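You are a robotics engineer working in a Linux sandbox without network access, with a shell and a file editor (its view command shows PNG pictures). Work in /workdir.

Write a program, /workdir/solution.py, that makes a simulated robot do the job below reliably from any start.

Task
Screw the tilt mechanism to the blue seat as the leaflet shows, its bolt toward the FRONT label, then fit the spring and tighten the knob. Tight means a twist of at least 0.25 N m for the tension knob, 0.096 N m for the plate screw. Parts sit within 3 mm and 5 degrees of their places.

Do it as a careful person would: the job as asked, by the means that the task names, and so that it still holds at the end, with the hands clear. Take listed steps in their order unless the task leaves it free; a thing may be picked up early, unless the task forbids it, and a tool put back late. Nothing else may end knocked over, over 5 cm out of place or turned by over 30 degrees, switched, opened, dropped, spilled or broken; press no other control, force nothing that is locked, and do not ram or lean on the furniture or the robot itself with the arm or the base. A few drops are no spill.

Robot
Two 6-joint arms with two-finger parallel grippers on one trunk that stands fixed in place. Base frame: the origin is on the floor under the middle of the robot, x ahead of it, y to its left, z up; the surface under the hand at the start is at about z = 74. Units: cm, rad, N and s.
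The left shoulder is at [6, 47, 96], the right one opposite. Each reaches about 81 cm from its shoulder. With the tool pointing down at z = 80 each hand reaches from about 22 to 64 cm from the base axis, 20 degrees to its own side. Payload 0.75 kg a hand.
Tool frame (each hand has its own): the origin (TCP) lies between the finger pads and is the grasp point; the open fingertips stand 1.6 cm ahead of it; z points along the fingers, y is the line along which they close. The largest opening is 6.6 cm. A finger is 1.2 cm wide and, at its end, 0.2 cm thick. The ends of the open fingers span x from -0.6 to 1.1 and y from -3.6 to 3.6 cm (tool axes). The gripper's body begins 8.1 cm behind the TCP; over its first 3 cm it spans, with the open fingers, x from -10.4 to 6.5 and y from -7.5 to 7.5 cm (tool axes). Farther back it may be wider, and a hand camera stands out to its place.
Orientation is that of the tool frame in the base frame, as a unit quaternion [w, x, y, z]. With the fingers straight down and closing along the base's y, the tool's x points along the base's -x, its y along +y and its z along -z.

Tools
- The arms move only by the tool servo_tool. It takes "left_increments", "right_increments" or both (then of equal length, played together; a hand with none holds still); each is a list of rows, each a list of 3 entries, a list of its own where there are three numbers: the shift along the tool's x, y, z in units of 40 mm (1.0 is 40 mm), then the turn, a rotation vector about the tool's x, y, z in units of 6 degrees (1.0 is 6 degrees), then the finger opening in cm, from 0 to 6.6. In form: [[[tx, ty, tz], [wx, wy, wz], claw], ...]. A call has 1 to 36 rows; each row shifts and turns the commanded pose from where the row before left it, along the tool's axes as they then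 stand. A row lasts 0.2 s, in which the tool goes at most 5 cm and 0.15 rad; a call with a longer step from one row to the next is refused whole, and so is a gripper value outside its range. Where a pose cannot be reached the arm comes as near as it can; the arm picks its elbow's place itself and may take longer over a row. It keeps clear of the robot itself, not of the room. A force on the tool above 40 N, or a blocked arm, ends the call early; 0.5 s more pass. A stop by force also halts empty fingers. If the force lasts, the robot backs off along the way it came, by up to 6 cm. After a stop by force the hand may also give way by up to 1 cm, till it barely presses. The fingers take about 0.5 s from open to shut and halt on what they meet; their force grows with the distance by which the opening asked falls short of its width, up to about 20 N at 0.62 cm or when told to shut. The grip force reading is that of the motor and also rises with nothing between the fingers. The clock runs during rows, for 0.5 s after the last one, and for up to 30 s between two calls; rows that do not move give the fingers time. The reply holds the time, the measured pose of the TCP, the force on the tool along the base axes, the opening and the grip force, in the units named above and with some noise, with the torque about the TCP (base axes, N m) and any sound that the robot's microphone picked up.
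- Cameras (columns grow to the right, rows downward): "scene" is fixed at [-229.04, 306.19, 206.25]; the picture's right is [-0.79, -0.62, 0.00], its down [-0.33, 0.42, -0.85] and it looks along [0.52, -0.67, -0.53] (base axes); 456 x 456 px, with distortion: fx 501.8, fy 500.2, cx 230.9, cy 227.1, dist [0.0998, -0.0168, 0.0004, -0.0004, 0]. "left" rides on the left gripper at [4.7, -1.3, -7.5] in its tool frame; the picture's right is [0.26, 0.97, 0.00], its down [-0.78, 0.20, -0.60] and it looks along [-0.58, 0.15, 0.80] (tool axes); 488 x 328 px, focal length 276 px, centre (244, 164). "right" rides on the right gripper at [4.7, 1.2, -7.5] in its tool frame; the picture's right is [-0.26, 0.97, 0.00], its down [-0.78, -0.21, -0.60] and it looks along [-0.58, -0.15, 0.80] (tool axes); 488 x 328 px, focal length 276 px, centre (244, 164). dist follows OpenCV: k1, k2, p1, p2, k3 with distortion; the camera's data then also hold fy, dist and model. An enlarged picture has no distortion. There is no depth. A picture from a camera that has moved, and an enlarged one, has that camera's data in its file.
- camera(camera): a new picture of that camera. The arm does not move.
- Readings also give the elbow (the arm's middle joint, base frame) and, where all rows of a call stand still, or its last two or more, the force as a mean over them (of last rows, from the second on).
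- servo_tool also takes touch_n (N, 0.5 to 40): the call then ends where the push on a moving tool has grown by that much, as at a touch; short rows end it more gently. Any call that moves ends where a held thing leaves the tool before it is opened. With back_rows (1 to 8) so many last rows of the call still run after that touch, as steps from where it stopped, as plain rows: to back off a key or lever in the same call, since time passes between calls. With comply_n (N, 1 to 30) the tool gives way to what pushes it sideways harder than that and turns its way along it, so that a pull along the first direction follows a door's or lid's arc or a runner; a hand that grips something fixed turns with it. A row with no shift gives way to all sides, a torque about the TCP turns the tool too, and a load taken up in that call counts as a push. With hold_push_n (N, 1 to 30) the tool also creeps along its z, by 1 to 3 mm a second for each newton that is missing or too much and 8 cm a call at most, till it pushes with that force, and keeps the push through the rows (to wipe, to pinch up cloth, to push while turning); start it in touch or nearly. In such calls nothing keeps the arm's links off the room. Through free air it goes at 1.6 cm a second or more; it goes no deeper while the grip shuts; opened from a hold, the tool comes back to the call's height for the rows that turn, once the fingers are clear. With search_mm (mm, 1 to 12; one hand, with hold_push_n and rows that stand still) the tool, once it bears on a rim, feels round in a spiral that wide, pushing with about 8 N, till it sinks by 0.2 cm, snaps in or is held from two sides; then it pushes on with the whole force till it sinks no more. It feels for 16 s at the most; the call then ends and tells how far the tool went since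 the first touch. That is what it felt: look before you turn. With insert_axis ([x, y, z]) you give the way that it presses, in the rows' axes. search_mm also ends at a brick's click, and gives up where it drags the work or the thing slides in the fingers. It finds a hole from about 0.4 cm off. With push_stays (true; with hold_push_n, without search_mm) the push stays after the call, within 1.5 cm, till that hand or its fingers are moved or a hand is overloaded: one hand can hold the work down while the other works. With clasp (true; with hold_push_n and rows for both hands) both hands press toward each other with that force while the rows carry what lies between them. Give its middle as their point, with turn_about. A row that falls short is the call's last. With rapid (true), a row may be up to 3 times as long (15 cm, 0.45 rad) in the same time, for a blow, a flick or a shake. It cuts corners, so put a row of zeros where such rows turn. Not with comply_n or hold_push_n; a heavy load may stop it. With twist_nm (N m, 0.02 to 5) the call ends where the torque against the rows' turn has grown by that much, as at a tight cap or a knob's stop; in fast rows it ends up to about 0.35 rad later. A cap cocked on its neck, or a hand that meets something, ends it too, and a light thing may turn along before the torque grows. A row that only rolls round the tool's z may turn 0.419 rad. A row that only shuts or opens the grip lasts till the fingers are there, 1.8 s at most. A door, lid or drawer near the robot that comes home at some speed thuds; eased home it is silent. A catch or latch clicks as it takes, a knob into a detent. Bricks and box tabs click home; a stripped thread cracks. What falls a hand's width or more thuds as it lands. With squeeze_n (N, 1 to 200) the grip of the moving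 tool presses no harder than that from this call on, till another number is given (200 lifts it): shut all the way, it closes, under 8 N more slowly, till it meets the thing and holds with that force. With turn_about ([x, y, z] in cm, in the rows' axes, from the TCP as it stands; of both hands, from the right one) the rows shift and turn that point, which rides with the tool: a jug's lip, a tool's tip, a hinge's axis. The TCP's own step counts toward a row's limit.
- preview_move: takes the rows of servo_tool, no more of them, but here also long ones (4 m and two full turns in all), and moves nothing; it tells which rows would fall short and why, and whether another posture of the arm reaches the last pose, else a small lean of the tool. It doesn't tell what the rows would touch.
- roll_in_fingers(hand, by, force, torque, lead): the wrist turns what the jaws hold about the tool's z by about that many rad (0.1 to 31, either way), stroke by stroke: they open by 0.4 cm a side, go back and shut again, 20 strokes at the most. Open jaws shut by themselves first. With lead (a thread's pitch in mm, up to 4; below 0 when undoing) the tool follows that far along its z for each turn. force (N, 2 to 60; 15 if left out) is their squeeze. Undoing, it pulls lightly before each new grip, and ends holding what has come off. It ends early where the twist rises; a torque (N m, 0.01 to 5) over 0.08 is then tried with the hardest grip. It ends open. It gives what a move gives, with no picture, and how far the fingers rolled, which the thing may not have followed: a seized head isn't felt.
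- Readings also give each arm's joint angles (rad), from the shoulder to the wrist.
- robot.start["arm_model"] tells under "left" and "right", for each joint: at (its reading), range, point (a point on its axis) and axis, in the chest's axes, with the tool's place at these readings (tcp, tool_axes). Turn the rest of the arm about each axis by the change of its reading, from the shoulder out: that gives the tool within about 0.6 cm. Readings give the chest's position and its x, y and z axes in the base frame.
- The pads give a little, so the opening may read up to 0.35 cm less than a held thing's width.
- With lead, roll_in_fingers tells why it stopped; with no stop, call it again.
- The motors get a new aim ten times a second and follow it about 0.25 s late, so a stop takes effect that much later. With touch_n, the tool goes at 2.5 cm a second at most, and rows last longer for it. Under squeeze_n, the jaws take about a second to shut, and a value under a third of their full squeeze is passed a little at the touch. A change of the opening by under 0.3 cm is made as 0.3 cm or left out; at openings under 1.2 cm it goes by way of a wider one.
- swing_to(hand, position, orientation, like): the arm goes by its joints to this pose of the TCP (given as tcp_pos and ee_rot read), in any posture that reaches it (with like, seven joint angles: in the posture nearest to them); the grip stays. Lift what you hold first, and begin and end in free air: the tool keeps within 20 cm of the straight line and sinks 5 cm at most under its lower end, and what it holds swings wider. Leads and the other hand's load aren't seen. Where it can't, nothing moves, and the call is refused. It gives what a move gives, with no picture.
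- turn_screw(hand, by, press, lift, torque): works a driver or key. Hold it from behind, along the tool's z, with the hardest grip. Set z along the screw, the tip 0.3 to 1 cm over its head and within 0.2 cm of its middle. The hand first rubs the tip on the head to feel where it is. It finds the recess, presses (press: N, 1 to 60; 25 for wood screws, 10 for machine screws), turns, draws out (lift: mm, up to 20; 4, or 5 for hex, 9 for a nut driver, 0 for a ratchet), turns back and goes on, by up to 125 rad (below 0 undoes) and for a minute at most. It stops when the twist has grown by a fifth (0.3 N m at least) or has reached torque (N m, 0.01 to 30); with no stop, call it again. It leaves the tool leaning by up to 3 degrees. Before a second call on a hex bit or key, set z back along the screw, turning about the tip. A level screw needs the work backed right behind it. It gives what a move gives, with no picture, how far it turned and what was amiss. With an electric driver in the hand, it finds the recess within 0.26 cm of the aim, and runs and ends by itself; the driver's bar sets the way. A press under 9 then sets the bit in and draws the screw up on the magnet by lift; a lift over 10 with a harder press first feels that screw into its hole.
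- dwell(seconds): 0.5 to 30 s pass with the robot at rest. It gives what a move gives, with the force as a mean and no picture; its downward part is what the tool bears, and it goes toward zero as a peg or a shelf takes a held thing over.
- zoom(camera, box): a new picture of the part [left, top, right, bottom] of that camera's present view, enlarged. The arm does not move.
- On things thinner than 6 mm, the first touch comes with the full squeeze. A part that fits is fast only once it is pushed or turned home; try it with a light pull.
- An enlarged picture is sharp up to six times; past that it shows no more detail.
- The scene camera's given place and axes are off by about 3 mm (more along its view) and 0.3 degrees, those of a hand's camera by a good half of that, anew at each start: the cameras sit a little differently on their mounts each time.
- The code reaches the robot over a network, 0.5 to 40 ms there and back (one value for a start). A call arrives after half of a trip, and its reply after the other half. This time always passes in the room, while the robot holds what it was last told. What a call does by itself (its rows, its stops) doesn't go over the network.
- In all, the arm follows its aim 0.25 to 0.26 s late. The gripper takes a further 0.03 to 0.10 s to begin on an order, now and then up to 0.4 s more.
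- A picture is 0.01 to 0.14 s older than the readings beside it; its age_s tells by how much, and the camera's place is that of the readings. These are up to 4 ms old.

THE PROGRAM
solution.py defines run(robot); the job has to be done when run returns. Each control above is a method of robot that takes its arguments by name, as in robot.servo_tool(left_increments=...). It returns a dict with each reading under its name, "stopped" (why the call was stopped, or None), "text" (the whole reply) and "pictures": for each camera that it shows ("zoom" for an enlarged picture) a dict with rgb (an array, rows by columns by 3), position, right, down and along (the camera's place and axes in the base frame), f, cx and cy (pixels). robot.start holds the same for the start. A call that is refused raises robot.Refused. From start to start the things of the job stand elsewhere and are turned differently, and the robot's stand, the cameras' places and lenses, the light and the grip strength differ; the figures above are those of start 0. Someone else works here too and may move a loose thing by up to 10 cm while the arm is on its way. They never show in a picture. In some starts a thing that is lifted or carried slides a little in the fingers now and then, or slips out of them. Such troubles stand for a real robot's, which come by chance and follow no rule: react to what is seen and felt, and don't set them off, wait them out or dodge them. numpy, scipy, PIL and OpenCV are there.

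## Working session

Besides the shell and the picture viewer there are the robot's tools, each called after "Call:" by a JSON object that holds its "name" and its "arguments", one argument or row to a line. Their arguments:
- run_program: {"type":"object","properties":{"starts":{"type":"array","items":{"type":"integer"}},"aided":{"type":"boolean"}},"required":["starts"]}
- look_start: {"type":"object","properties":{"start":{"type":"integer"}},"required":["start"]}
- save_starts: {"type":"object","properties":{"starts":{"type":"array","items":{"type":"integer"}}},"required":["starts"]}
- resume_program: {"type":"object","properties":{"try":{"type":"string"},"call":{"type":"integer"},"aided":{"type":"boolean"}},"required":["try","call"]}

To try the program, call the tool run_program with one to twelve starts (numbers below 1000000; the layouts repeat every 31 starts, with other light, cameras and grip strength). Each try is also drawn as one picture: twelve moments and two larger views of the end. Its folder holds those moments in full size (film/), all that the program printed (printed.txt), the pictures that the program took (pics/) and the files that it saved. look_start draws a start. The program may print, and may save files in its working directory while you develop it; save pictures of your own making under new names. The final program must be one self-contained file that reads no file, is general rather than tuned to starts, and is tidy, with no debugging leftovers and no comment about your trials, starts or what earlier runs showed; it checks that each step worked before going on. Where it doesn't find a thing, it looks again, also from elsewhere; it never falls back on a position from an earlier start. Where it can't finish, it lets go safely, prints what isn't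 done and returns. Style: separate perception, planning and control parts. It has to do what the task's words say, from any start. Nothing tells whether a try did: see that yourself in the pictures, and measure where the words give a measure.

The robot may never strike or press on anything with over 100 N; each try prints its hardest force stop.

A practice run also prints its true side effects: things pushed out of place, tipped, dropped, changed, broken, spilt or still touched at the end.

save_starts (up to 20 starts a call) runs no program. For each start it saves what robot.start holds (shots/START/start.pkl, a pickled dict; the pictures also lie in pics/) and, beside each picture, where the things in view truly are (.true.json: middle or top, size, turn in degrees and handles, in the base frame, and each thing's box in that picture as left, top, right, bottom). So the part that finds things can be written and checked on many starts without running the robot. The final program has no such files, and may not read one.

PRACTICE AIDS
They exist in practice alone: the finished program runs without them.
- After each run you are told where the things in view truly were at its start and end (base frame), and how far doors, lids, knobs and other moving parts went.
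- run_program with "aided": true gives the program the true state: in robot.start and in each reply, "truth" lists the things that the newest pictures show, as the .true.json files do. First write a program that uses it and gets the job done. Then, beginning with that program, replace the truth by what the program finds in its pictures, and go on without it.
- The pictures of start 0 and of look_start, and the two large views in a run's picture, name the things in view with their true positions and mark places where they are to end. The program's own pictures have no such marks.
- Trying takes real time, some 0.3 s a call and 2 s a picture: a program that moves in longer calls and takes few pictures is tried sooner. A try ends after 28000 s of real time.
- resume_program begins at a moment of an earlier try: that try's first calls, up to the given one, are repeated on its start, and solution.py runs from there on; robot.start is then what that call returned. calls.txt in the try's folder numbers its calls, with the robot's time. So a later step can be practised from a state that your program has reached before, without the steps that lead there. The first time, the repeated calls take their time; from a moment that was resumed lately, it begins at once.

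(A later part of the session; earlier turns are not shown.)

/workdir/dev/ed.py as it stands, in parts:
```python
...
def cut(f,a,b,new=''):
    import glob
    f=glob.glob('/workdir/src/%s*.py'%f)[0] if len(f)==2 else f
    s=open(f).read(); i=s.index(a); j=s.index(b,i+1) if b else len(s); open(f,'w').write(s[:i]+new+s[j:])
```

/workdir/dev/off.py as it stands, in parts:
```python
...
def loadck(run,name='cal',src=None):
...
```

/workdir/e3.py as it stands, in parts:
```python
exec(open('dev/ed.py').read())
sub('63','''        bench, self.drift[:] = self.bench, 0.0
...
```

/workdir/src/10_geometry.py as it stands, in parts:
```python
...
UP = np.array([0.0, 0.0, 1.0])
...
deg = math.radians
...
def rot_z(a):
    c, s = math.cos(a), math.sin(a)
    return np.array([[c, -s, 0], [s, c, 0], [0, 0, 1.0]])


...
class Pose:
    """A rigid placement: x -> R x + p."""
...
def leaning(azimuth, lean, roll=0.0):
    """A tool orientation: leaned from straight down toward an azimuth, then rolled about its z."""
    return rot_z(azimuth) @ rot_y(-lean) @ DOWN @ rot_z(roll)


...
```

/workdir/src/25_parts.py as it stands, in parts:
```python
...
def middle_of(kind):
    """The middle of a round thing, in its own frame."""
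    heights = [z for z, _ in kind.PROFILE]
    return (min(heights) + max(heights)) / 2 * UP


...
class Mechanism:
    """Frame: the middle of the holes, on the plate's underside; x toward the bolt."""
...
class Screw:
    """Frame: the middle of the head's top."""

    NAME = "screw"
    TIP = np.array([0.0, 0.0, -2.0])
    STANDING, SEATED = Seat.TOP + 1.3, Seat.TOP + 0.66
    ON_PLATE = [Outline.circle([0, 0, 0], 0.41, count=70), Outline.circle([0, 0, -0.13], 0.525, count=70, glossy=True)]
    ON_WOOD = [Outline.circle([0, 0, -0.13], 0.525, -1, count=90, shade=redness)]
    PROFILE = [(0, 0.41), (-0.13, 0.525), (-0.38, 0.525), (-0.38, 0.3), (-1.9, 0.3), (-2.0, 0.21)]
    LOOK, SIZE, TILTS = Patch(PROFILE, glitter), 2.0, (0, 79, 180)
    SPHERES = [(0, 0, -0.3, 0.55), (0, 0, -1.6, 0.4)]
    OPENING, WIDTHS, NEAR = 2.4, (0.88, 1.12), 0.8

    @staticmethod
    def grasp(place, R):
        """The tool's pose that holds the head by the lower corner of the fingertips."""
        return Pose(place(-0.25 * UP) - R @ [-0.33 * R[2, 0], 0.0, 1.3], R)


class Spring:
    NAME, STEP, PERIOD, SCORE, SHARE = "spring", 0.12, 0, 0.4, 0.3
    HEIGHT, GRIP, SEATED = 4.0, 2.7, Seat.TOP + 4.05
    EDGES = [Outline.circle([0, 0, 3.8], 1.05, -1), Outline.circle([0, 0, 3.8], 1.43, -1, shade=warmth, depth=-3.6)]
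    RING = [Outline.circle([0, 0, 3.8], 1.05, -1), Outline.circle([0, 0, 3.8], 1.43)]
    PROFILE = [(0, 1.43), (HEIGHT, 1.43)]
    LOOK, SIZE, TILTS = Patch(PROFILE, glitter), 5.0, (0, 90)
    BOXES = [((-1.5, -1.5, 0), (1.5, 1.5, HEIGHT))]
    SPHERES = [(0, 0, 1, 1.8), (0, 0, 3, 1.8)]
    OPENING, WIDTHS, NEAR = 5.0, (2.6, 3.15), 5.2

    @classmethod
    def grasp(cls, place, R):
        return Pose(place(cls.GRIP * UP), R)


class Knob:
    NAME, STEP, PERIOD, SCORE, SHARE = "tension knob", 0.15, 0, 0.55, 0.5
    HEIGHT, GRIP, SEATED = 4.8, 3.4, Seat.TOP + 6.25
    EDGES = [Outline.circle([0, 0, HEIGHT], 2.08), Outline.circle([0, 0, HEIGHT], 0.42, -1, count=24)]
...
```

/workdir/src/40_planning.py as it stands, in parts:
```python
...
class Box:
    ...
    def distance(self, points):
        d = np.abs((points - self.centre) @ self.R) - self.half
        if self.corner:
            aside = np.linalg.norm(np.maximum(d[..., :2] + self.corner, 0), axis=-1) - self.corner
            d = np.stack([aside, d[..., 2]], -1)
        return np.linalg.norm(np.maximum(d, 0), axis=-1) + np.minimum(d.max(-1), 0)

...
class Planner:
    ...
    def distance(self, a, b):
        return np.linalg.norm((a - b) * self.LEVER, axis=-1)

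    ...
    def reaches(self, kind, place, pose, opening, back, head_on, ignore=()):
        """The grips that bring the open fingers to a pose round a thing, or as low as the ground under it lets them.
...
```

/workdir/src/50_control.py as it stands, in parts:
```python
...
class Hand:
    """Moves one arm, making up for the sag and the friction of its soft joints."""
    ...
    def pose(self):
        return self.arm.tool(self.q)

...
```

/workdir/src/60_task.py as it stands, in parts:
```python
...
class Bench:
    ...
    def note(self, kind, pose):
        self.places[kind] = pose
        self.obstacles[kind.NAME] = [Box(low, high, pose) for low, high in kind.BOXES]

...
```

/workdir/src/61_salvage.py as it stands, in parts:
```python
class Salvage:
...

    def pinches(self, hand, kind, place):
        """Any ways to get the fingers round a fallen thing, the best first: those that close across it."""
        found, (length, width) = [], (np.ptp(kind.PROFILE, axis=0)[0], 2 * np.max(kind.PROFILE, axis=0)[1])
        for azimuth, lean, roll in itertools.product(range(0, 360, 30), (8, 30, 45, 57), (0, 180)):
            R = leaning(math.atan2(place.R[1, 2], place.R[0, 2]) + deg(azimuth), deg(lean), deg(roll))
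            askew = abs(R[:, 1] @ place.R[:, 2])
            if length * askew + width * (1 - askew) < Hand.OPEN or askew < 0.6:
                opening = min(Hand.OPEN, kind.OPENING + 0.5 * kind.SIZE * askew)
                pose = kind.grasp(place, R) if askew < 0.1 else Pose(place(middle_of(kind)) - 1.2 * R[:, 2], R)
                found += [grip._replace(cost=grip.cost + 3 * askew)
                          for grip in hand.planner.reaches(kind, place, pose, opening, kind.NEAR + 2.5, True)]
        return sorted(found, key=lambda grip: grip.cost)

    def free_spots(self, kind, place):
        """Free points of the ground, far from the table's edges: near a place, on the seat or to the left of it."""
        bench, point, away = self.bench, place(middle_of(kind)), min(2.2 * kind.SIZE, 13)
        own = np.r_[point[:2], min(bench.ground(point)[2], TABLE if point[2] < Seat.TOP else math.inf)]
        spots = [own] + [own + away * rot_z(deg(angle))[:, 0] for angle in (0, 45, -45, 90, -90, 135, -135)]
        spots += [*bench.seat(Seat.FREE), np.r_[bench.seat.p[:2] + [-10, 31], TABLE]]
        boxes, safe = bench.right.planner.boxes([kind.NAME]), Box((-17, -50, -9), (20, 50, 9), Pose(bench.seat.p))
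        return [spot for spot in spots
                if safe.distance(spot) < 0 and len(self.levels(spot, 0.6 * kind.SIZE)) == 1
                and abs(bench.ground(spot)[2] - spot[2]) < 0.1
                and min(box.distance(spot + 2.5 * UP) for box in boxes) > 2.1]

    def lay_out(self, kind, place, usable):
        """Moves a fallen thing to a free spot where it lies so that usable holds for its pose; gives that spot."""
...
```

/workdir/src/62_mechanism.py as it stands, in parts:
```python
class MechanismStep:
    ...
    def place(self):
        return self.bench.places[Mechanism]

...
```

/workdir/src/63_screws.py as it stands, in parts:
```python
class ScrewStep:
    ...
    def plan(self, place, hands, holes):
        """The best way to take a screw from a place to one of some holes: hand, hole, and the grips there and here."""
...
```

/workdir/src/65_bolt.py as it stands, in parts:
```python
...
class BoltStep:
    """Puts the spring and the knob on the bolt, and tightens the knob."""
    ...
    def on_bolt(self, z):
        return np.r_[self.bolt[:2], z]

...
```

View /workdir/m1.png

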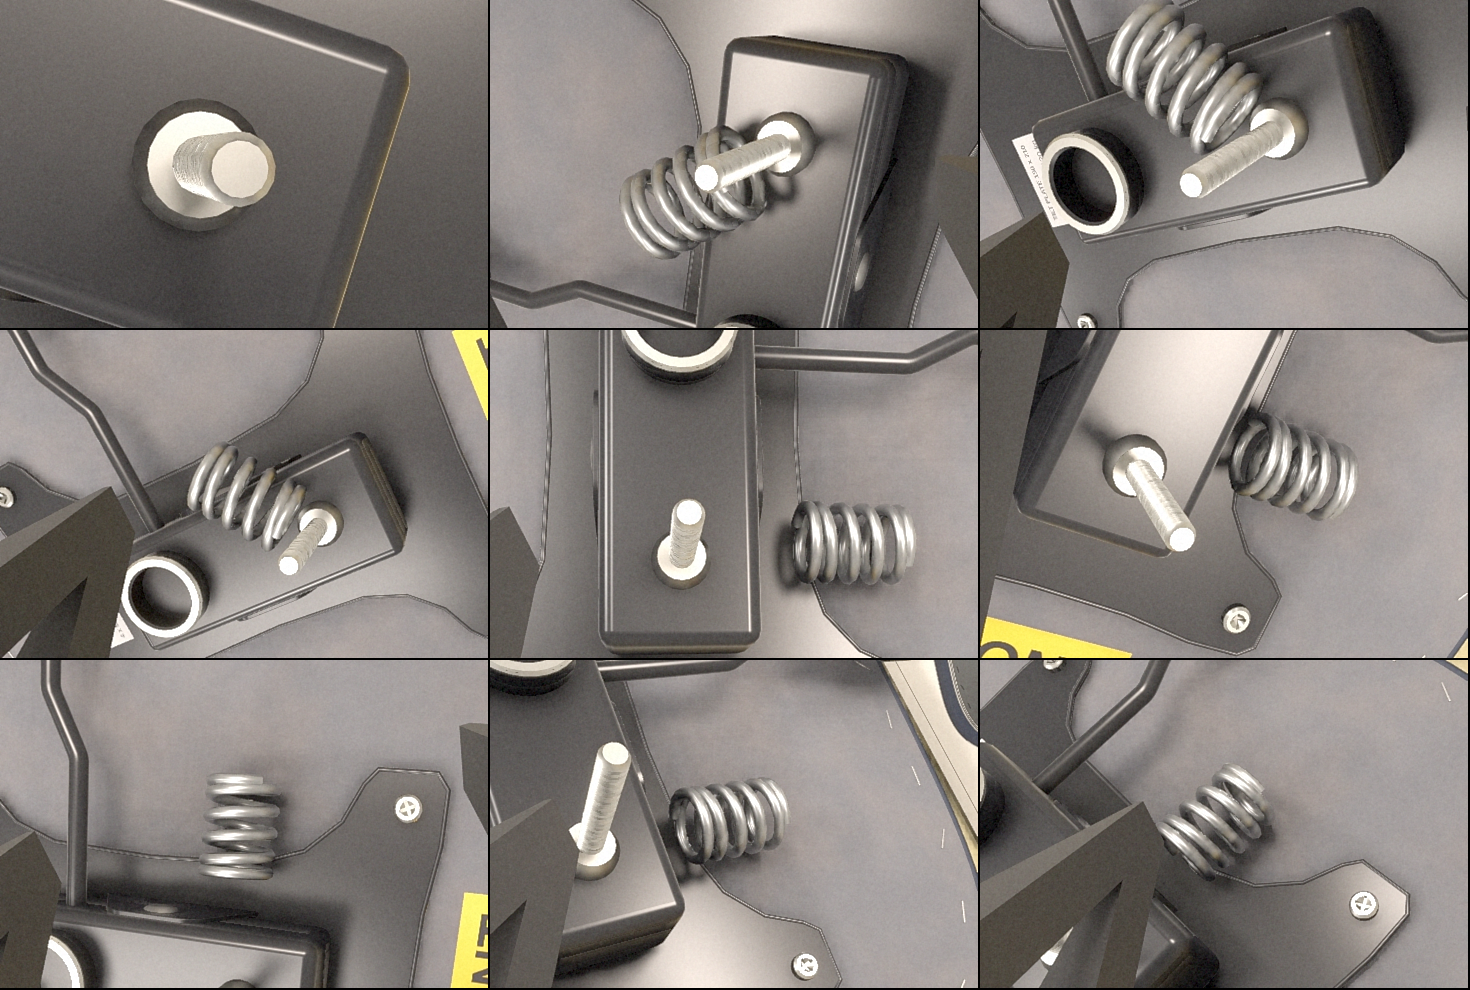

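```bash
cd /workdir && cat t102.py | head -30; cat dev/off.py | head -60; grep -n "def reaches" -A32 src/40_planning.py; grep -n "def grips" -A22 src/40_planning.py; grep -n "^class Spring" -A25 src/25_parts.py; grep -n "^class Round" -A40 src/25_parts.py
```

```text
exec(open('dev/off.py').read())
import re,time
run='runs/111_start157'
J,V,L=loadck(run,'spring'); 
J.link.reading=[L[i][2] for i in range(1110,1126) if 'left_tcp_pos' in L[i][2] and L[i][0] not in('camera','zoom')][-1]; del L
B=J.B; ids=[i for i in V if i<=1125][-3:]
p=find_perched_knob([V[i] for i in ids],B.on_bolt(Knob.SEATED+Knob.PERCH))
t=time.time(); c=B.plan(Knob,p); print(time.time()-t,c.cost,c.hand.name,c.take.style,c.take.pose.R[:,2],c.put.pose.R[:,2])
print(J.left.planner.strides(np.array([1.04,1.11,0.28,0.11,0.75,2.06]),np.array([0.66,0.6,0.75,0.08,1.09,1.35])))
print(J.left.planner.strides(np.array([0.66,0.6,0.75,0.08,1.09,1.35]),np.array([1.04,1.11,0.28,0.11,0.75,2.06])))
print(J.left.planner.strides(np.array([0.66,0.6,0.75,0.08,1.09,1.35]),np.array([0.66,0.6,0.75,0.08,1.09,1.35])))
J,V,L=loadck('runs/111_start160','right'); views=[V[i] for i in V if 217<i<236]
c=np.array([J.seat.p[0] + 1, -29.0, TABLE]); print(locate(views,ToolBlock,c,27,test=holds_driver), locate(views,ScrewBlock,c,27).p)
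import glob,sys
for f_ in sorted(glob.glob('/workdir/src/[1-6]*.py')): exec(compile(open(f_).read(),f_,'exec'))
exec(open('/workdir/dev/rec2.py').read())
def load(run,cal=None):
    L=pickle.load(open(run+'/log.pkl','rb')); st=L[0][2]
    A={h:Arm(h,st) for h in ('left','right')}
    if cal:
        for h in A: A[h].calibrate(cal[h])
    last=st; out={}; prev=st
    for i,(n,kw,o) in enumerate(L):
        if 'left_tcp_pos' in o and n not in ('camera','zoom'): prev=last; last=o
        if n in('camera','zoom') and kw['camera']!='scene':
            h=kw['camera']; pic=list(o['pictures'].values())[0]
            v=View(A[h],A[h].joints_of(last),last[h+'_finger_gap'],pic); v.reply=o; v.last=last; v.prev=prev; v.i=i; v.pic=pic; out[i]=v
    return out,L,A
def tri(obs):
    A=np.zeros((3,3)); b=np.zeros(3)
    for v,uv in obs:
        d=unit(v.rays(uv)); M=np.eye(3)-np.outer(d,d); A+=M; b+=M@v.pose.p
    P=np.linalg.solve(A,b); return P,[round(norm(v.project(P)-uv),1) for v,uv in obs]
def ortho(v,F,z,xr,yr,s=30):
    xs=np.arange(xr[0],xr[1],1/s); ys=np.arange(yr[1],yr[0],-1/s); X,Y=np.meshgrid(xs,ys)
    return v.sample(F(np.dstack([X,Y,np.full_like(X,z)])))[...,::-1].clip(0,255).astype('u1')
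def tile(ims,cols,out='m1.png'):
    h=max(i.shape[0] for i in ims); w=max(i.shape[1] for i in ims)
    ims=[np.pad(i if i.ndim==3 else np.dstack([i]*3),((0,h-i.shape[0]+2),(0,w-i.shape[1]+2),(0,0))).clip(0,255).astype('u1') for i in ims]
    while len(ims)%cols: ims.append(np.zeros_like(ims[0]))
    cv2.imwrite(out,np.vstack([np.hstack(ims[i:i+cols]) for i in range(0,len(ims),cols)]))
def bgr(v): return np.ascontiguousarray(v.rgb[...,::-1]).astype('u1')
def gam(im,g=0.6): return (255*(np.clip(im,0,255)/255.)**g).astype('u1')
def loadcal(run):
    c=pickle.load(open(run+'/cal.pkl','rb')); V,L,A=load(run,c); return V,L,A,Pose(*c['seat']),c['n']

class _RB:
    def __init__(s,st): s.start=st; s.base=0; s.Refused=Exception
def loadck(run,name='cal',src=None):
    L=pickle.load(open(run+'/log.pkl','rb')); J=restore(_RB(L[-1][2] if 'left_tcp_pos' in L[-1][2] else L[0][2]),open((src or run)+'/'+name+'.ck','rb').read())
    A={'left':J.left.arm,'right':J.right.arm}; last=L[0][2]; V={}
    base=0 if 'arm_model' in L[0][2] and L[0][2]['t']==0 else pickle.load(open((src or run)+'/'+name+'.ck','rb'))[0]
    for i,(n,kw,o) in enumerate(L):
        if 'left_tcp_pos' in o and n not in ('camera','zoom'): last=o
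        if n in('camera','zoom') and kw['camera']!='scene':
            h=kw['camera']; oh='left' if h=='right' else 'right'; pic=list(o['pictures'].values())[0]
            b=Body(A[oh]); b.opening=last[oh+'_finger_gap']; c,r=b.spheres(A[oh].joints_of(last))
            v=View(A[h],A[h].joints_of(last),last[h+'_finger_gap'],pic,(c[0],r)); v.reply=o; v.last=last; v.i=i+base; V[i+base]=v
    return J,V,{i+base:l for i,l in enumerate(L)}
def draw(v,outlines,pose,s=2):
    im=cv2.resize(gam(bgr(v),0.7),None,fx=s,fy=s,interpolation=cv2.INTER_CUBIC)
    for o in outlines:
        p=o.at(pose,v.pose.p); sh=v.shows(p.points,3,0.25)
        for uv,k in zip(v.project(p.points),sh):
            if abs(uv).max()<2000: cv2.circle(im,tuple((uv*s).astype(int).tolist()),1,(0,255,0) if k else (0,0,255),-1)
    return im
295:    def reaches(self, kind, place, pose, opening, back, head_on, ignore=()):
296-        """The grips that bring the open fingers to a pose round a thing, or as low as the ground under it lets them.
297-
298-        The hand comes from back cm above, or, head on, from that far back along its fingers.
299-        """
300-        ignore = (*ignore, kind.NAME, "other arm")
301-        ground = min(place([0, 0, z])[2] - radius * norm(place.R[2, :2]) for z, radius in kind.PROFILE)
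302-        tips = np.array([(x, side * (opening / 2 + 0.2), 1.6) for x in (-0.6, 0.6) for side in (-1, 1)])
303-        pose = pose.shifted(max(0.0, ground + 0.04 - pose(tips)[:, 2].min()) * UP)
304-        buried = place.R[2, 2] < 0.99 and any(box.distance(pose(tips)).min() < -0.3 for box in self.boxes(ignore))
305-        if buried or pose.R[2, 2] > -0.5:
306-            return []
307-        kept, self.body.opening = self.body.opening, opening
308-        stands = self.stands(pose, pose.R[:, 2] if head_on else -UP, back, ignore)
309-        self.body.opening = kept
310-        lean = math.acos(min(1.0, -pose.R[2, 2]))
311-        return [Grip(strain + (lean / deg(45)) ** 2 + 0.1 * np.abs(q[3:]).sum(), pose, before, opening, None)
312-                for strain, q, before in stands]
313-
314-    def cost(self, take, put):
315-        """How awkward it is to carry a thing from one grip to another."""
316-        flipped = take.before[4] * put.before[4] < 0
317-        return take.cost + put.cost + self.distance(take.before, put.before) / 150 + 2 * flipped
318-
319-    def pair(self, takes, puts):
320-        """Of grips for taking and for putting, the best two of one style; None if there are no such."""
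321-        return min(((take, put) for take in takes for put in puts if take.style == put.style),
322-                   key=lambda pair: self.cost(*pair), default=None)
323-
324-    def stroke(self, point, ignore=()):
325-        """Postures 5 degrees apart for the longest clockwise turn of the tool about the vertical through a point."""
326-        best, bearing = (0.0, []), self.arm.bearing(point)
327-        for lean in (0, 20, 30, 40, 48, 55, 62):
287:    def grips(self, kind, place, back, head_on=False, styles=STYLES, ignore=()):
288-        """The ways to grip a round thing at a place, each leaned from its axis and rolled in one of the styles."""
289-        azimuths = self.arm.bearing(place.p) - place.yaw + np.radians(self.AZIMUTHS) if place.R[2, 2] > 0.99 else [0.0]
290-        poses = [(style, kind.grasp(place, place.R @ leaning(azimuth, *np.radians(style))))
291-                 for style, azimuth in itertools.product(styles, azimuths)]
292-        return [grip._replace(style=style) for style, pose in poses
293-                for grip in self.reaches(kind, place, pose, kind.OPENING, back, head_on, ignore)]
294-
295-    def reaches(self, kind, place, pose, opening, back, head_on, ignore=()):
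296-        """The grips that bring the open fingers to a pose round a thing, or as low as the ground under it lets them.
297-
298-        The hand comes from back cm above, or, head on, from that far back along its fingers.
299-        """
300-        ignore = (*ignore, kind.NAME, "other arm")
301-        ground = min(place([0, 0, z])[2] - radius * norm(place.R[2, :2]) for z, radius in kind.PROFILE)
302-        tips = np.array([(x, side * (opening / 2 + 0.2), 1.6) for x in (-0.6, 0.6) for side in (-1, 1)])
303-        pose = pose.shifted(max(0.0, ground + 0.04 - pose(tips)[:, 2].min()) * UP)
304-        buried = place.R[2, 2] < 0.99 and any(box.distance(pose(tips)).min() < -0.3 for box in self.boxes(ignore))
305-        if buried or pose.R[2, 2] > -0.5:
306-            return []
307-        kept, self.body.opening = self.body.opening, opening
308-        stands = self.stands(pose, pose.R[:, 2] if head_on else -UP, back, ignore)
309-        self.body.opening = kept
99:class Spring:
100-    NAME, STEP, PERIOD, SCORE, SHARE = "spring", 0.12, 0, 0.4, 0.3
101-    HEIGHT, GRIP, SEATED = 4.0, 2.7, Seat.TOP + 4.05
102-    EDGES = [Outline.circle([0, 0, 3.8], 1.05, -1), Outline.circle([0, 0, 3.8], 1.43, -1, shade=warmth, depth=-3.6)]
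103-    RING = [Outline.circle([0, 0, 3.8], 1.05, -1), Outline.circle([0, 0, 3.8], 1.43)]
104-    PROFILE = [(0, 1.43), (HEIGHT, 1.43)]
105-    LOOK, SIZE, TILTS = Patch(PROFILE, glitter), 5.0, (0, 90)
106-    BOXES = [((-1.5, -1.5, 0), (1.5, 1.5, HEIGHT))]
107-    SPHERES = [(0, 0, 1, 1.8), (0, 0, 3, 1.8)]
108-    OPENING, WIDTHS, NEAR = 5.0, (2.6, 3.15), 5.2
109-
110-    @classmethod
111-    def grasp(cls, place, R):
112-        return Pose(place(cls.GRIP * UP), R)
113-
114-
115-class Knob:
116-    NAME, STEP, PERIOD, SCORE, SHARE = "tension knob", 0.15, 0, 0.55, 0.5
117-    HEIGHT, GRIP, SEATED = 4.8, 3.4, Seat.TOP + 6.25
118-    EDGES = [Outline.circle([0, 0, HEIGHT], 2.08), Outline.circle([0, 0, HEIGHT], 0.42, -1, count=24)]
119-    PROFILE = [(0, 2.25), (0.8, 2.68), (4.2, 2.65), (HEIGHT, 2.35)]
120-    LOOK, SIZE, TILTS = Contour(PROFILE, [(0, 1.72, -1), (HEIGHT, 2.08, 1)]), 6.0, (0, 90, 180)
121-    BOXES = [((-2.6, -2.6, 0), (2.6, 2.6, HEIGHT))]
122-    SPHERES = [(0, 0, 2.4, 3.3)]
123-    OPENING, WIDTHS, NEAR = 6.6, (4.3, 5.5), 5.2
124-    TRAVEL, PERCH = 0.75, 0.55   # how far its thread draws it down, and how high it hangs on the bolt's end
```

```bash
cd /workdir && cat > t103.py <<'E'
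exec(open('dev/off.py').read())
import re,time
run='runs/112_start199'
J,V,L=loadck(run,'driver'); 
J.link.reading=[L[i][2] for i in range(1170,1180) if 'left_tcp_pos' in L[i][2] and L[i][0] not in('camera','zoom')][-1]; del L
B=J.B; B.bolt=J.places[Mechanism](Mechanism.BOLT); print(B.bolt, J.seat.p)
S=B.salvage
z=np.array([1.,0,0]); R=np.c_[[0,0,-1.],[0,1,0],z]; place=Pose([56.193,-4.174,81.23],R)
J.obstacles.pop('spring',None)
for h in (J.right,J.left):
    t=time.time(); g=S.pinches(h,Spring,place); print(h.name,len(g),time.time()-t)
    for x in g[:6]: print('  ',round(x.cost,2),x.pose.R[:,2].round(2),x.pose.R[:,1].round(2),x.pose.p.round(1),x.opening)
sp=S.free_spots(Spring,place); print(np.round(sp,1))
for name,bs in J.obstacles.items():
    if 'mech' in name or 'tilt' in name:
        for b in bs: print(name, vars(b))
E
python t103.py; grep -n "def stands" -A32 src/40_planning.py; grep -n "^class Body" -A75 src/40_planning.py
```

```text
[53.225 -4.489 89.56 ] [52.784  0.952 79.8  ]
right 0 0.10888934135437012
left 0 0.0706324577331543
[[41.3  0.  79.8]
 [66.3 -4.5 79.8]
 [39.3  6.4 79.8]
 [40.3 -6.6 79.8]
 [42.8 32.  74. ]]
tilt mechanism {'centre': array([52.778,  0.993, 79.95 ]), 'R': array([[ 0.081,  0.997,  0.   ],
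       [-0.997,  0.081,  0.   ],
       [ 0.   ,  0.   ,  1.   ]]), 'half': array([12.  ,  9.  ,  0.15]), 'corner': 0.0}
tilt mechanism {'centre': array([52.92 , -0.751, 81.8  ]), 'R': array([[ 0.081,  0.997,  0.   ],
       [-0.997,  0.081,  0.   ],
       [ 0.   ,  0.   ,  1.   ]]), 'half': array([6.45, 2.8 , 2.  ]), 'corner': 0.0}
tilt mechanism {'centre': array([52.6  ,  3.186, 82.35 ]), 'R': array([[ 0.081,  0.997,  0.   ],
       [-0.997,  0.081,  0.   ],
       [ 0.   ,  0.   ,  1.   ]]), 'half': array([1.9 , 1.9 , 2.55]), 'corner': 0.0}
tilt mechanism {'centre': array([53.225, -4.489, 84.7  ]), 'R': array([[ 0.081,  0.997,  0.   ],
       [-0.997,  0.081,  0.   ],
       [ 0.   ,  0.   ,  1.   ]]), 'half': array([0.5, 0.5, 4.9]), 'corner': 0.0}
tilt mechanism {'centre': array([59.054,  4.012, 81.4  ]), 'R': array([[ 0.081,  0.997,  0.   ],
       [-0.997,  0.081,  0.   ],
       [ 0.   ,  0.   ,  1.   ]]), 'half': array([0.9, 6.5, 1.6]), 'corner': 0.0}
tilt mechanism {'centre': array([68.373,  4.771, 81.4  ]), 'R': array([[ 0.081,  0.997,  0.   ],
       [-0.997,  0.081,  0.   ],
       [ 0.   ,  0.   ,  1.   ]]), 'half': array([3.  , 3.85, 1.6 ]), 'corner': 0.0}
337:    def stands(self, pose, way, back, ignore=(), margin=0.5):
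338-        """How the hand can come up to a pose along a way: (strain, posture, posture back cm before) for each."""
339-        found = []
340-        for q in self.arm.postures(pose, 0.04):
341-            path = self.line(q, pose.shifted(-back * np.asarray(way))) if q[2] > 0.42 and abs(q[4]) > 0.12 else None
342-            if path is not None and path[-1][2] > 0.3 and self.clearance(path, ignore, tips=False).min() > margin:
343-                found.append((max(self.strain(path[0]), self.strain(path[-1])), q, path[-1]))
344-        return sorted(found, key=lambda stand: stand[0])
34:class Body:
35-    """Spheres (x, y, z, radius) that cover an arm, its gripper and what that holds."""
36-
37-    FINGERTIP = [(0.0, 0.1, 1.0, 0.7), (0.1, 0.3, -0.5, 1.1)]
38-    FINGER = [(0.2, 0.7, -2.5, 1.7), (-1.3, 1.2, -5.0, 1.7), (1.9, 1.2, -5.0, 1.7)]
39-    PALM = ([(x, y, -8.4, 1.8) for x in (-1.1, 1.1) for y in (-6.3, -3.2, 0.0, 3.2, 6.3)]
40-            + [(-1.2, 0, -11.5, 3.7), (-6.0, 0, -12.0, 2.9), (-9.3, 0, -11.4, 3.2), (-1.0, 0, -15.5, 3.5)])
41-    ALONG = np.linspace(0.0, 1.0, 8)[:, None]
42-    EASY = 865.0   # N cm: the most that the shoulder lifts briskly
43-
44-    def __init__(self, arm):
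45-        self.arm = arm
46-        self.opening = 6.6
47-        self.load = np.zeros((0, 4))
48-        self.weight = 0.0
49-        self.strength = 1025.0   # N cm: the most that the shoulder lifts slowly
50-
51-    def moment(self, postures):
52-        """For each posture, the load on the shoulder (N cm)."""
53-        elbow, wrist, R = self.arm.links(postures)
54-        elbow, wrist = elbow - self.arm.shoulder, wrist - self.arm.shoulder
55-        out = wrist * [1, 1, 0] / np.linalg.norm(wrist[:, :2], axis=1, keepdims=True)
56-        elbow, wrist, tool = ((v * out).sum(1) for v in (elbow, wrist, R[:, :, 2]))
57-        return 8.2 * elbow + 10.1 * wrist + 66 * tool + 1.12 * self.weight * (wrist + self.arm.hand * tool)
58-
59-    def overloaded(self, postures):
60-        """For each posture, whether the shoulder can only hold or sink there."""
61-        return self.moment(postures) > self.strength
62-
63-    def weaken(self, q):
64-        """Notes that the shoulder did not rise in a posture."""
65-        self.strength = float(np.clip(self.moment(q)[0] - 10, 970, self.strength))
66-
67-    def hand_spheres(self, tips, load):
68-        fingers = [(x, side * (y + self.opening / 2), z, r) for side in (-1, 1)
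69-                   for x, y, z, r in self.FINGER + (self.FINGERTIP if tips else [])]
70-        camera = [(3.3, 1.2 * self.arm.side, -8.6, 1.0), (5.3, 1.2 * self.arm.side, -8.0, 1.4)]
71-        return np.vstack([fingers, self.PALM, camera] + ([self.load] if tips and load else []))
72-
73-    def spheres(self, postures, tips=True, load=True):
74-        """Centres (posture, sphere, xyz) and radii: eight on the forearm, eight on the upper arm, then the hand."""
75-        elbow, wrist, R = self.arm.links(postures)
76-        hand = self.hand_spheres(tips, load)
77-        centres = np.concatenate([
78-            wrist[:, None] + self.ALONG * (elbow - wrist)[:, None],
79-            elbow[:, None] + 0.7 * self.ALONG * (self.arm.shoulder - elbow)[:, None],
80-            wrist[:, None] + (hand[:, :3] + [0, 0, self.arm.hand]) @ R.transpose(0, 2, 1)], axis=1)
81-        return centres, np.r_[[3.4] * 8, [4.5] * 8, hand[:, 3]]
82-
83-
84-Grip = namedtuple("Grip", "cost pose before opening style")
85-
86-
87-class Planner:
88-    """Finds postures and paths for one arm among the obstacles and the other arm."""
89-
90-    MARGIN = 2.0
91-    LEVER = np.array([50.0, 55.0, 45.0, 16.0, 24.0, 13.0])
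92-    STYLES = [(lean, 0) for lean in (0, 15, 27, 38, 43, 48, 52, 56)] + [(lean, 180) for lean in (15, 27, 34, 41, 48)]
93-    AZIMUTHS = (0, 10, -10, 25, -25, 45, -45, 70, -70, 100, -100, 135, -135, 180)
94-    TRUNK = Box([-30, -60, 0], [12, 60, 99]), Box([-30, -40, 0], [15.2, 40, 95]), Box([-30, -18, 0], [12, 18, 190])
95-
96-    def __init__(self, body, obstacles):
97-        """obstacles maps names to lists of boxes."""
98-        self.body = body
99-        self.arm = body.arm
100-        self.obstacles = obstacles
101-        self.other = None
102-        self.shunned = np.zeros((0, 6))
103-        self.random = np.random.default_rng(0)
104-
105-    def boxes(self, ignore):
106-        return [box for name, boxes in self.obstacles.items() if name not in ignore for box in boxes]
107-
108-    def clearance(self, postures, ignore=(), tips=True):
109-        """For each posture, the least distance to anything that it should not touch."""
```

```bash
cd /workdir && cp -r src src_bak_0915 && grep -n "pinches\|lay_out" src/*.py && grep -n "def leaning" -A6 src/10_geometry.py && grep -n "OPENING\|PROFILE" src/25_parts.py && cat > e1.py <<'E'
exec(open('dev/ed.py').read())
cut('61','    def pinches(self','    def free_spots','''    @staticmethod
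    def bearings(kind, place):
        """Orientations of the tool at a fallen thing: closing level, or, as far as the ground allows, across it."""
        axis, radius = place.R[:, 2], np.max(kind.PROFILE, axis=0)[1]
        for azimuth, lean, roll in itertools.product(range(0, 360, 15), (8, 20, 30, 38, 45, 57), (0, 180)):
            R = leaning(math.atan2(axis[1], axis[0]) + deg(azimuth), deg(lean), deg(roll))
            across = R @ rot_z(math.atan2(R[:, 1] @ axis, R[:, 0] @ axis))
            if azimuth % 30 == 0 and lean not in (20, 38):
                yield R
            if 0.05 < abs(across[2, 1]) < 1.7 * radius / kind.OPENING and kind.NEAR > 1:
                yield across @ rot_z(deg(roll))

    def pinches(self, hand, kind, place):
        """Any ways to get the fingers round a fallen thing, the best first: those that close level and across it."""
        found, (length, width) = [], (np.ptp(kind.PROFILE, axis=0)[0], 2 * np.max(kind.PROFILE, axis=0)[1])
        for R in self.bearings(kind, place):
            askew = abs(R[:, 1] @ place.R[:, 2])
            if length * askew + width * (1 - askew) < Hand.OPEN or askew < 0.6:
                opening = min(Hand.OPEN, kind.OPENING + 0.5 * kind.SIZE * askew)
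                pose = kind.grasp(place, R) if askew < 0.1 else Pose(place(middle_of(kind)) - 1.2 * R[:, 2], R)
                found += [grip._replace(cost=grip.cost + 3 * askew + 4 * abs(R[2, 1]))
                          for grip in hand.planner.reaches(kind, place, pose, opening, kind.NEAR + 2.5, True)]
        return sorted(found, key=lambda grip: grip.cost)

''')
E
cat dev/ed.py; python e1.py; python t103.py 2>&1 | grep -v "half\|^     "
```

```text
src/61_salvage.py:78:    def pinches(self, hand, kind, place):
src/61_salvage.py:103:    def lay_out(self, kind, place, usable):
src/61_salvage.py:106:        takes = sorted(((hand, grip) for hand in (bench.right, bench.left) for grip in self.pinches(hand, kind, place)),
src/63_screws.py:161:            bench.lost = self.salvage.lay_out(Screw, place, lambda other: self.plan(other, hands, free))
src/64_driver.py:120:            bench.lost = self.salvage.lay_out(Driver, place, self.plan_retrieval)
src/65_bolt.py:157:                        bench.lost = self.salvage.lay_out(kind, place, lambda other: self.plan(kind, other))
106:def leaning(azimuth, lean, roll=0.0):
107-    """A tool orientation: leaned from straight down toward an azimuth, then rolled about its z."""
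108-    return rot_z(azimuth) @ rot_y(-lean) @ DOWN @ rot_z(roll)
109-
110-
111-class Arm:
112-    """One arm. Joint vectors are motor readings; the calibration maps them to true poses."""
34:    heights = [z for z, _ in kind.PROFILE]
88:    PROFILE = [(0, 0.41), (-0.13, 0.525), (-0.38, 0.525), (-0.38, 0.3), (-1.9, 0.3), (-2.0, 0.21)]
89:    LOOK, SIZE, TILTS = Patch(PROFILE, glitter), 2.0, (0, 79, 180)
91:    OPENING, WIDTHS, NEAR = 2.4, (0.88, 1.12), 0.8
104:    PROFILE = [(0, 1.43), (HEIGHT, 1.43)]
105:    LOOK, SIZE, TILTS = Patch(PROFILE, glitter), 5.0, (0, 90)
108:    OPENING, WIDTHS, NEAR = 5.0, (2.6, 3.15), 5.2
119:    PROFILE = [(0, 2.25), (0.8, 2.68), (4.2, 2.65), (HEIGHT, 2.35)]
120:    LOOK, SIZE, TILTS = Contour(PROFILE, [(0, 1.72, -1), (HEIGHT, 2.08, 1)]), 6.0, (0, 90, 180)
123:    OPENING, WIDTHS, NEAR = 6.6, (4.3, 5.5), 5.2
153:    PROFILE = [(11.2, 2.2), (LENGTH, 2.2)]
154:    LOOK, SIZE, TILTS = Patch(PROFILE, yellow_patches, 0.6), 11.0, (90,)
155:    OPENING, WIDTHS, NEAR = 6.6, (3.9, 4.5), 5.2
def sub(f,a,b,n=1):
    import glob
    f=glob.glob('/workdir/src/%s*.py'%f)[0] if len(f)==2 else f
    s=open(f).read(); assert a in s,(f,a); open(f,'w').write(s.replace(a,b,n))
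def cut(f,a,b,new=''):
    import glob
    f=glob.glob('/workdir/src/%s*.py'%f)[0] if len(f)==2 else f
    s=open(f).read(); i=s.index(a); j=s.index(b,i+1) if b else len(s); open(f,'w').write(s[:i]+new+s[j:])
[53.225 -4.489 89.56 ] [52.784  0.952 79.8  ]
right 2 0.3401916027069092
   3.52 [ 0.25  0.43 -0.87] [-0.   -0.89 -0.45] [58.9 -4.2 82.6] 5.0
   4.03 [ 0.25  0.43 -0.87] [-0.   -0.89 -0.45] [58.9 -4.2 82.6] 5.0
left 0 0.17312097549438477
[[41.3  0.  79.8]
 [66.3 -4.5 79.8]
 [39.3  6.4 79.8]
 [40.3 -6.6 79.8]
 [42.8 32.  74. ]]
tilt mechanism {'centre': array([52.778,  0.993, 79.95 ]), 'R': array([[ 0.081,  0.997,  0.   ],
tilt mechanism {'centre': array([52.92 , -0.751, 81.8  ]), 'R': array([[ 0.081,  0.997,  0.   ],
tilt mechanism {'centre': array([52.6  ,  3.186, 82.35 ]), 'R': array([[ 0.081,  0.997,  0.   ],
tilt mechanism {'centre': array([53.225, -4.489, 84.7  ]), 'R': array([[ 0.081,  0.997,  0.   ],
tilt mechanism {'centre': array([59.054,  4.012, 81.4  ]), 'R': array([[ 0.081,  0.997,  0.   ],
tilt mechanism {'centre': array([68.373,  4.771, 81.4  ]), 'R': array([[ 0.081,  0.997,  0.   ],
```

```bash
cd /workdir && cat > t104.py <<'E'
exec(open('dev/off.py').read())
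import re,time,sys
run='runs/'+sys.argv[1]; kind={'s':Spring,'k':Knob}[sys.argv[2]]
J,V,L=loadck(run,'driver'); del L,V
B=BoltStep(J); B.bolt=J.places[Mechanism](Mechanism.BOLT); print(B.bolt, J.seat.p)
S=B.salvage
J.obstacles.pop('spring',None); J.obstacles.pop(kind.NAME,None)
if kind is Knob: J.note(Spring,Pose(B.on_bolt(Spring.SEATED)))
class Go(Exception): pass
def mr(*a): raise Go
J.make_room=mr
dbg=lambda *a: None
M=J.places[Mechanism]; rng=np.random.default_rng(1); out=[]
r=np.max(kind.PROFILE,axis=0)[1]; H=kind.HEIGHT
hous=J.obstacles[Mechanism.NAME][1:]
n=0; t0=time.time()
while n<int(sys.argv[3]):
    a,d,yaw=rng.uniform(0,6.28),rng.uniform(4,9),rng.uniform(0,6.28)
    mid=np.r_[B.bolt[:2]+d*np.array([np.cos(a),np.sin(a)]),79.8+r]
    ax=np.array([np.cos(yaw),np.sin(yaw),0]); pts=np.array([mid+ax*s*H/2+np.cross(ax,UP)*w*r for s in (-1,0,1) for w in (-1,0,1)])
    if min(b.distance(pts).min() for b in hous)<0.1: continue
    n+=1
    place=Pose(mid-ax*H/2,np.c_[[0,0,-1.],np.cross(ax,[0,0,-1.]),ax])
    if B.plan(kind,place): res='direct'
    else:
        try: S.lay_out(kind,place,lambda o:B.plan(kind,o)); res='?'
        except Go: res='layout'
        except Failure: res='FAIL %d'%sum(len(S.pinches(h,kind,place)) for h in (J.right,J.left))
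    print((mid-B.bolt)[:2].round(1),round(np.degrees(yaw))%180,res,round(time.time()-t0),flush=True)
E
timeout 200 python t104.py 112_start199 s 24 > a1.txt 2>&1 & timeout 200 python t104.py 112_start199 k 20 > a2.txt 2>&1; wait; paste a1.txt a2.txt | column -t -s $'\t'
```

```text
bash: column: command not found
```

```bash
cd /workdir && for s in 188 194 211; do echo == $s; grep -n "level\|out 3\|out \|drive \|Failure\|TROUBLE" runs/112_start$s/o.txt | grep -v "held out\|lay out" | cut -c1-110 | head -40; done
```

```text
== 188
6:#141 TROUBLE
178:#708 drive right 1 (np.float64(0.0), array([ 0.869,  0.304,  1.976, -2.675,  0.497, -0.297]), array([False
196:#746     out 3 [ 0.323 -0.215  0.527] 0.04086996704920409
206:#769     out 3 [ 0.074 -0.086  0.652] 0.042508129601181444
207:#771 drive right 2 (np.float64(0.0), array([ 0.752,  0.644,  1.365, -1.937,  0.399, -1.002]), array([False
220:#799     out 3 [-0.057  0.272  0.807] 0.04190114743517204
232:#834 drive left 0 (np.float64(0.0), array([0.603, 0.007, 2.224, 2.644, 0.428, 0.361]), array([False]))
247:#862     out 3 [ 0.169 -0.13   0.809] 0.05288977681618068
248:#864 drive left 3 (np.float64(0.0), array([0.398, 0.363, 1.705, 2.096, 0.419, 0.865]), array([False]))
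264:#900     out 3 [ 0.122 -0.076  0.865] 0.04053139391720173
278:#931     out 3 [ 0.124 -0.091  0.938] 0.046911929399313546
298:#999       level 0.87 [0.06 0.03 0.  ]
299:#1008       level 0.84 [-0.03 -0.03  0.  ]
300:#1018       level 0.75 [-0.06  0.03  0.1 ]
301:#1027       level 0.81 [-0.03 -0.06  0.1 ]
== 194
65:#430 TROUBLE [ 33.648 -11.578  83.341]
152:#856 drive right 3 (np.float64(0.044773128830922104), array([ 1.205,  0.098,  2.301, -2.079,  0.876, -0.66
167:#888     out 3 [0.011 0.081 0.639] 0.04529656680295946
168:#890 drive right 0 (np.float64(0.0), array([ 0.829,  0.262,  1.975, -2.233,  0.537, -0.723]), array([False
186:#926     out 3 [0.244 0.104 0.867] 0.038523513112459495
199:#957     out 3 [ 0.143 -0.047  0.751] 0.03982151915814902
200:#959 drive right 2 (np.float64(0.0), array([ 1.162,  0.483,  1.646, -2.567,  0.381, -0.508]), array([False
215:#997     out 3 [0.184 0.151 0.867] 0.04260037683559059
216:#999 drive right 1 (np.float64(0.0), array([ 1.011,  0.731,  1.201, -1.824,  0.407, -1.22 ]), array([ True
230:#1027     out 3 [-0.136  0.192  0.843] 0.030782118302969952
241:#1084       level 0.85 [0.03 0.06 0.  ]
242:#1095       level 0.85 [0.24 0.27 0.1 ]
243:#1107       level 0.84 [0.   0.03 0.  ]
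244:#1116       level 0.90 [0.24 0.21 0.1 ]
== 211
242:#901 drive right 3 (np.float64(0.0), array([ 0.862,  0.355,  1.901, -2.391,  0.597, -0.661]), array([False
257:#939     out 3 [-0.07   0.139  0.803] 0.05083819373626075
258:#941 drive right 0 (np.float64(0.0), array([ 0.69 ,  0.691,  1.284, -1.958,  0.414, -1.16 ]), array([ True
273:#971     out 3 [0.205 0.395 1.188] 0.01829720032125115
286:#1006     out 3 [0.034 0.268 0.93 ] 0.04560759916588397
302:#1046 drive left 2 (np.float64(0.0), array([0.559, 0.243, 1.877, 2.141, 0.502, 0.808]), array([False]))
317:#1078     out 3 [0.031 0.01  0.79 ] 0.04350573326476703
318:#1080 drive left 1 (np.float64(0.0), array([0.452, 0.611, 1.25 , 1.602, 0.386, 1.411]), array([False]))
331:#1108     out 3 [ 0.373 -0.024  1.122] 0.05644768720648308
365:#1227       level 0.89 [0.03 0.   0.  ]
366:#1239       level 0.89 [ 0.   -0.03  0.1 ]
367:#1249       level 0.82 [-0.03  0.    0.1 ]
368:#1261       level 0.77 [-0.03  0.03  0.1 ]
434:    raise Failure(f"the {kind.NAME} that fell was not found")
435:<run_path>.Failure: the tension knob that fell was not found
461:    raise Failure(f"the {self.name} hand cannot reach {pose.p.round(1)} from where it is")
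462:<run_path>.Failure: the right hand cannot reach [59.1 -5.2 92.6] from where it is
```

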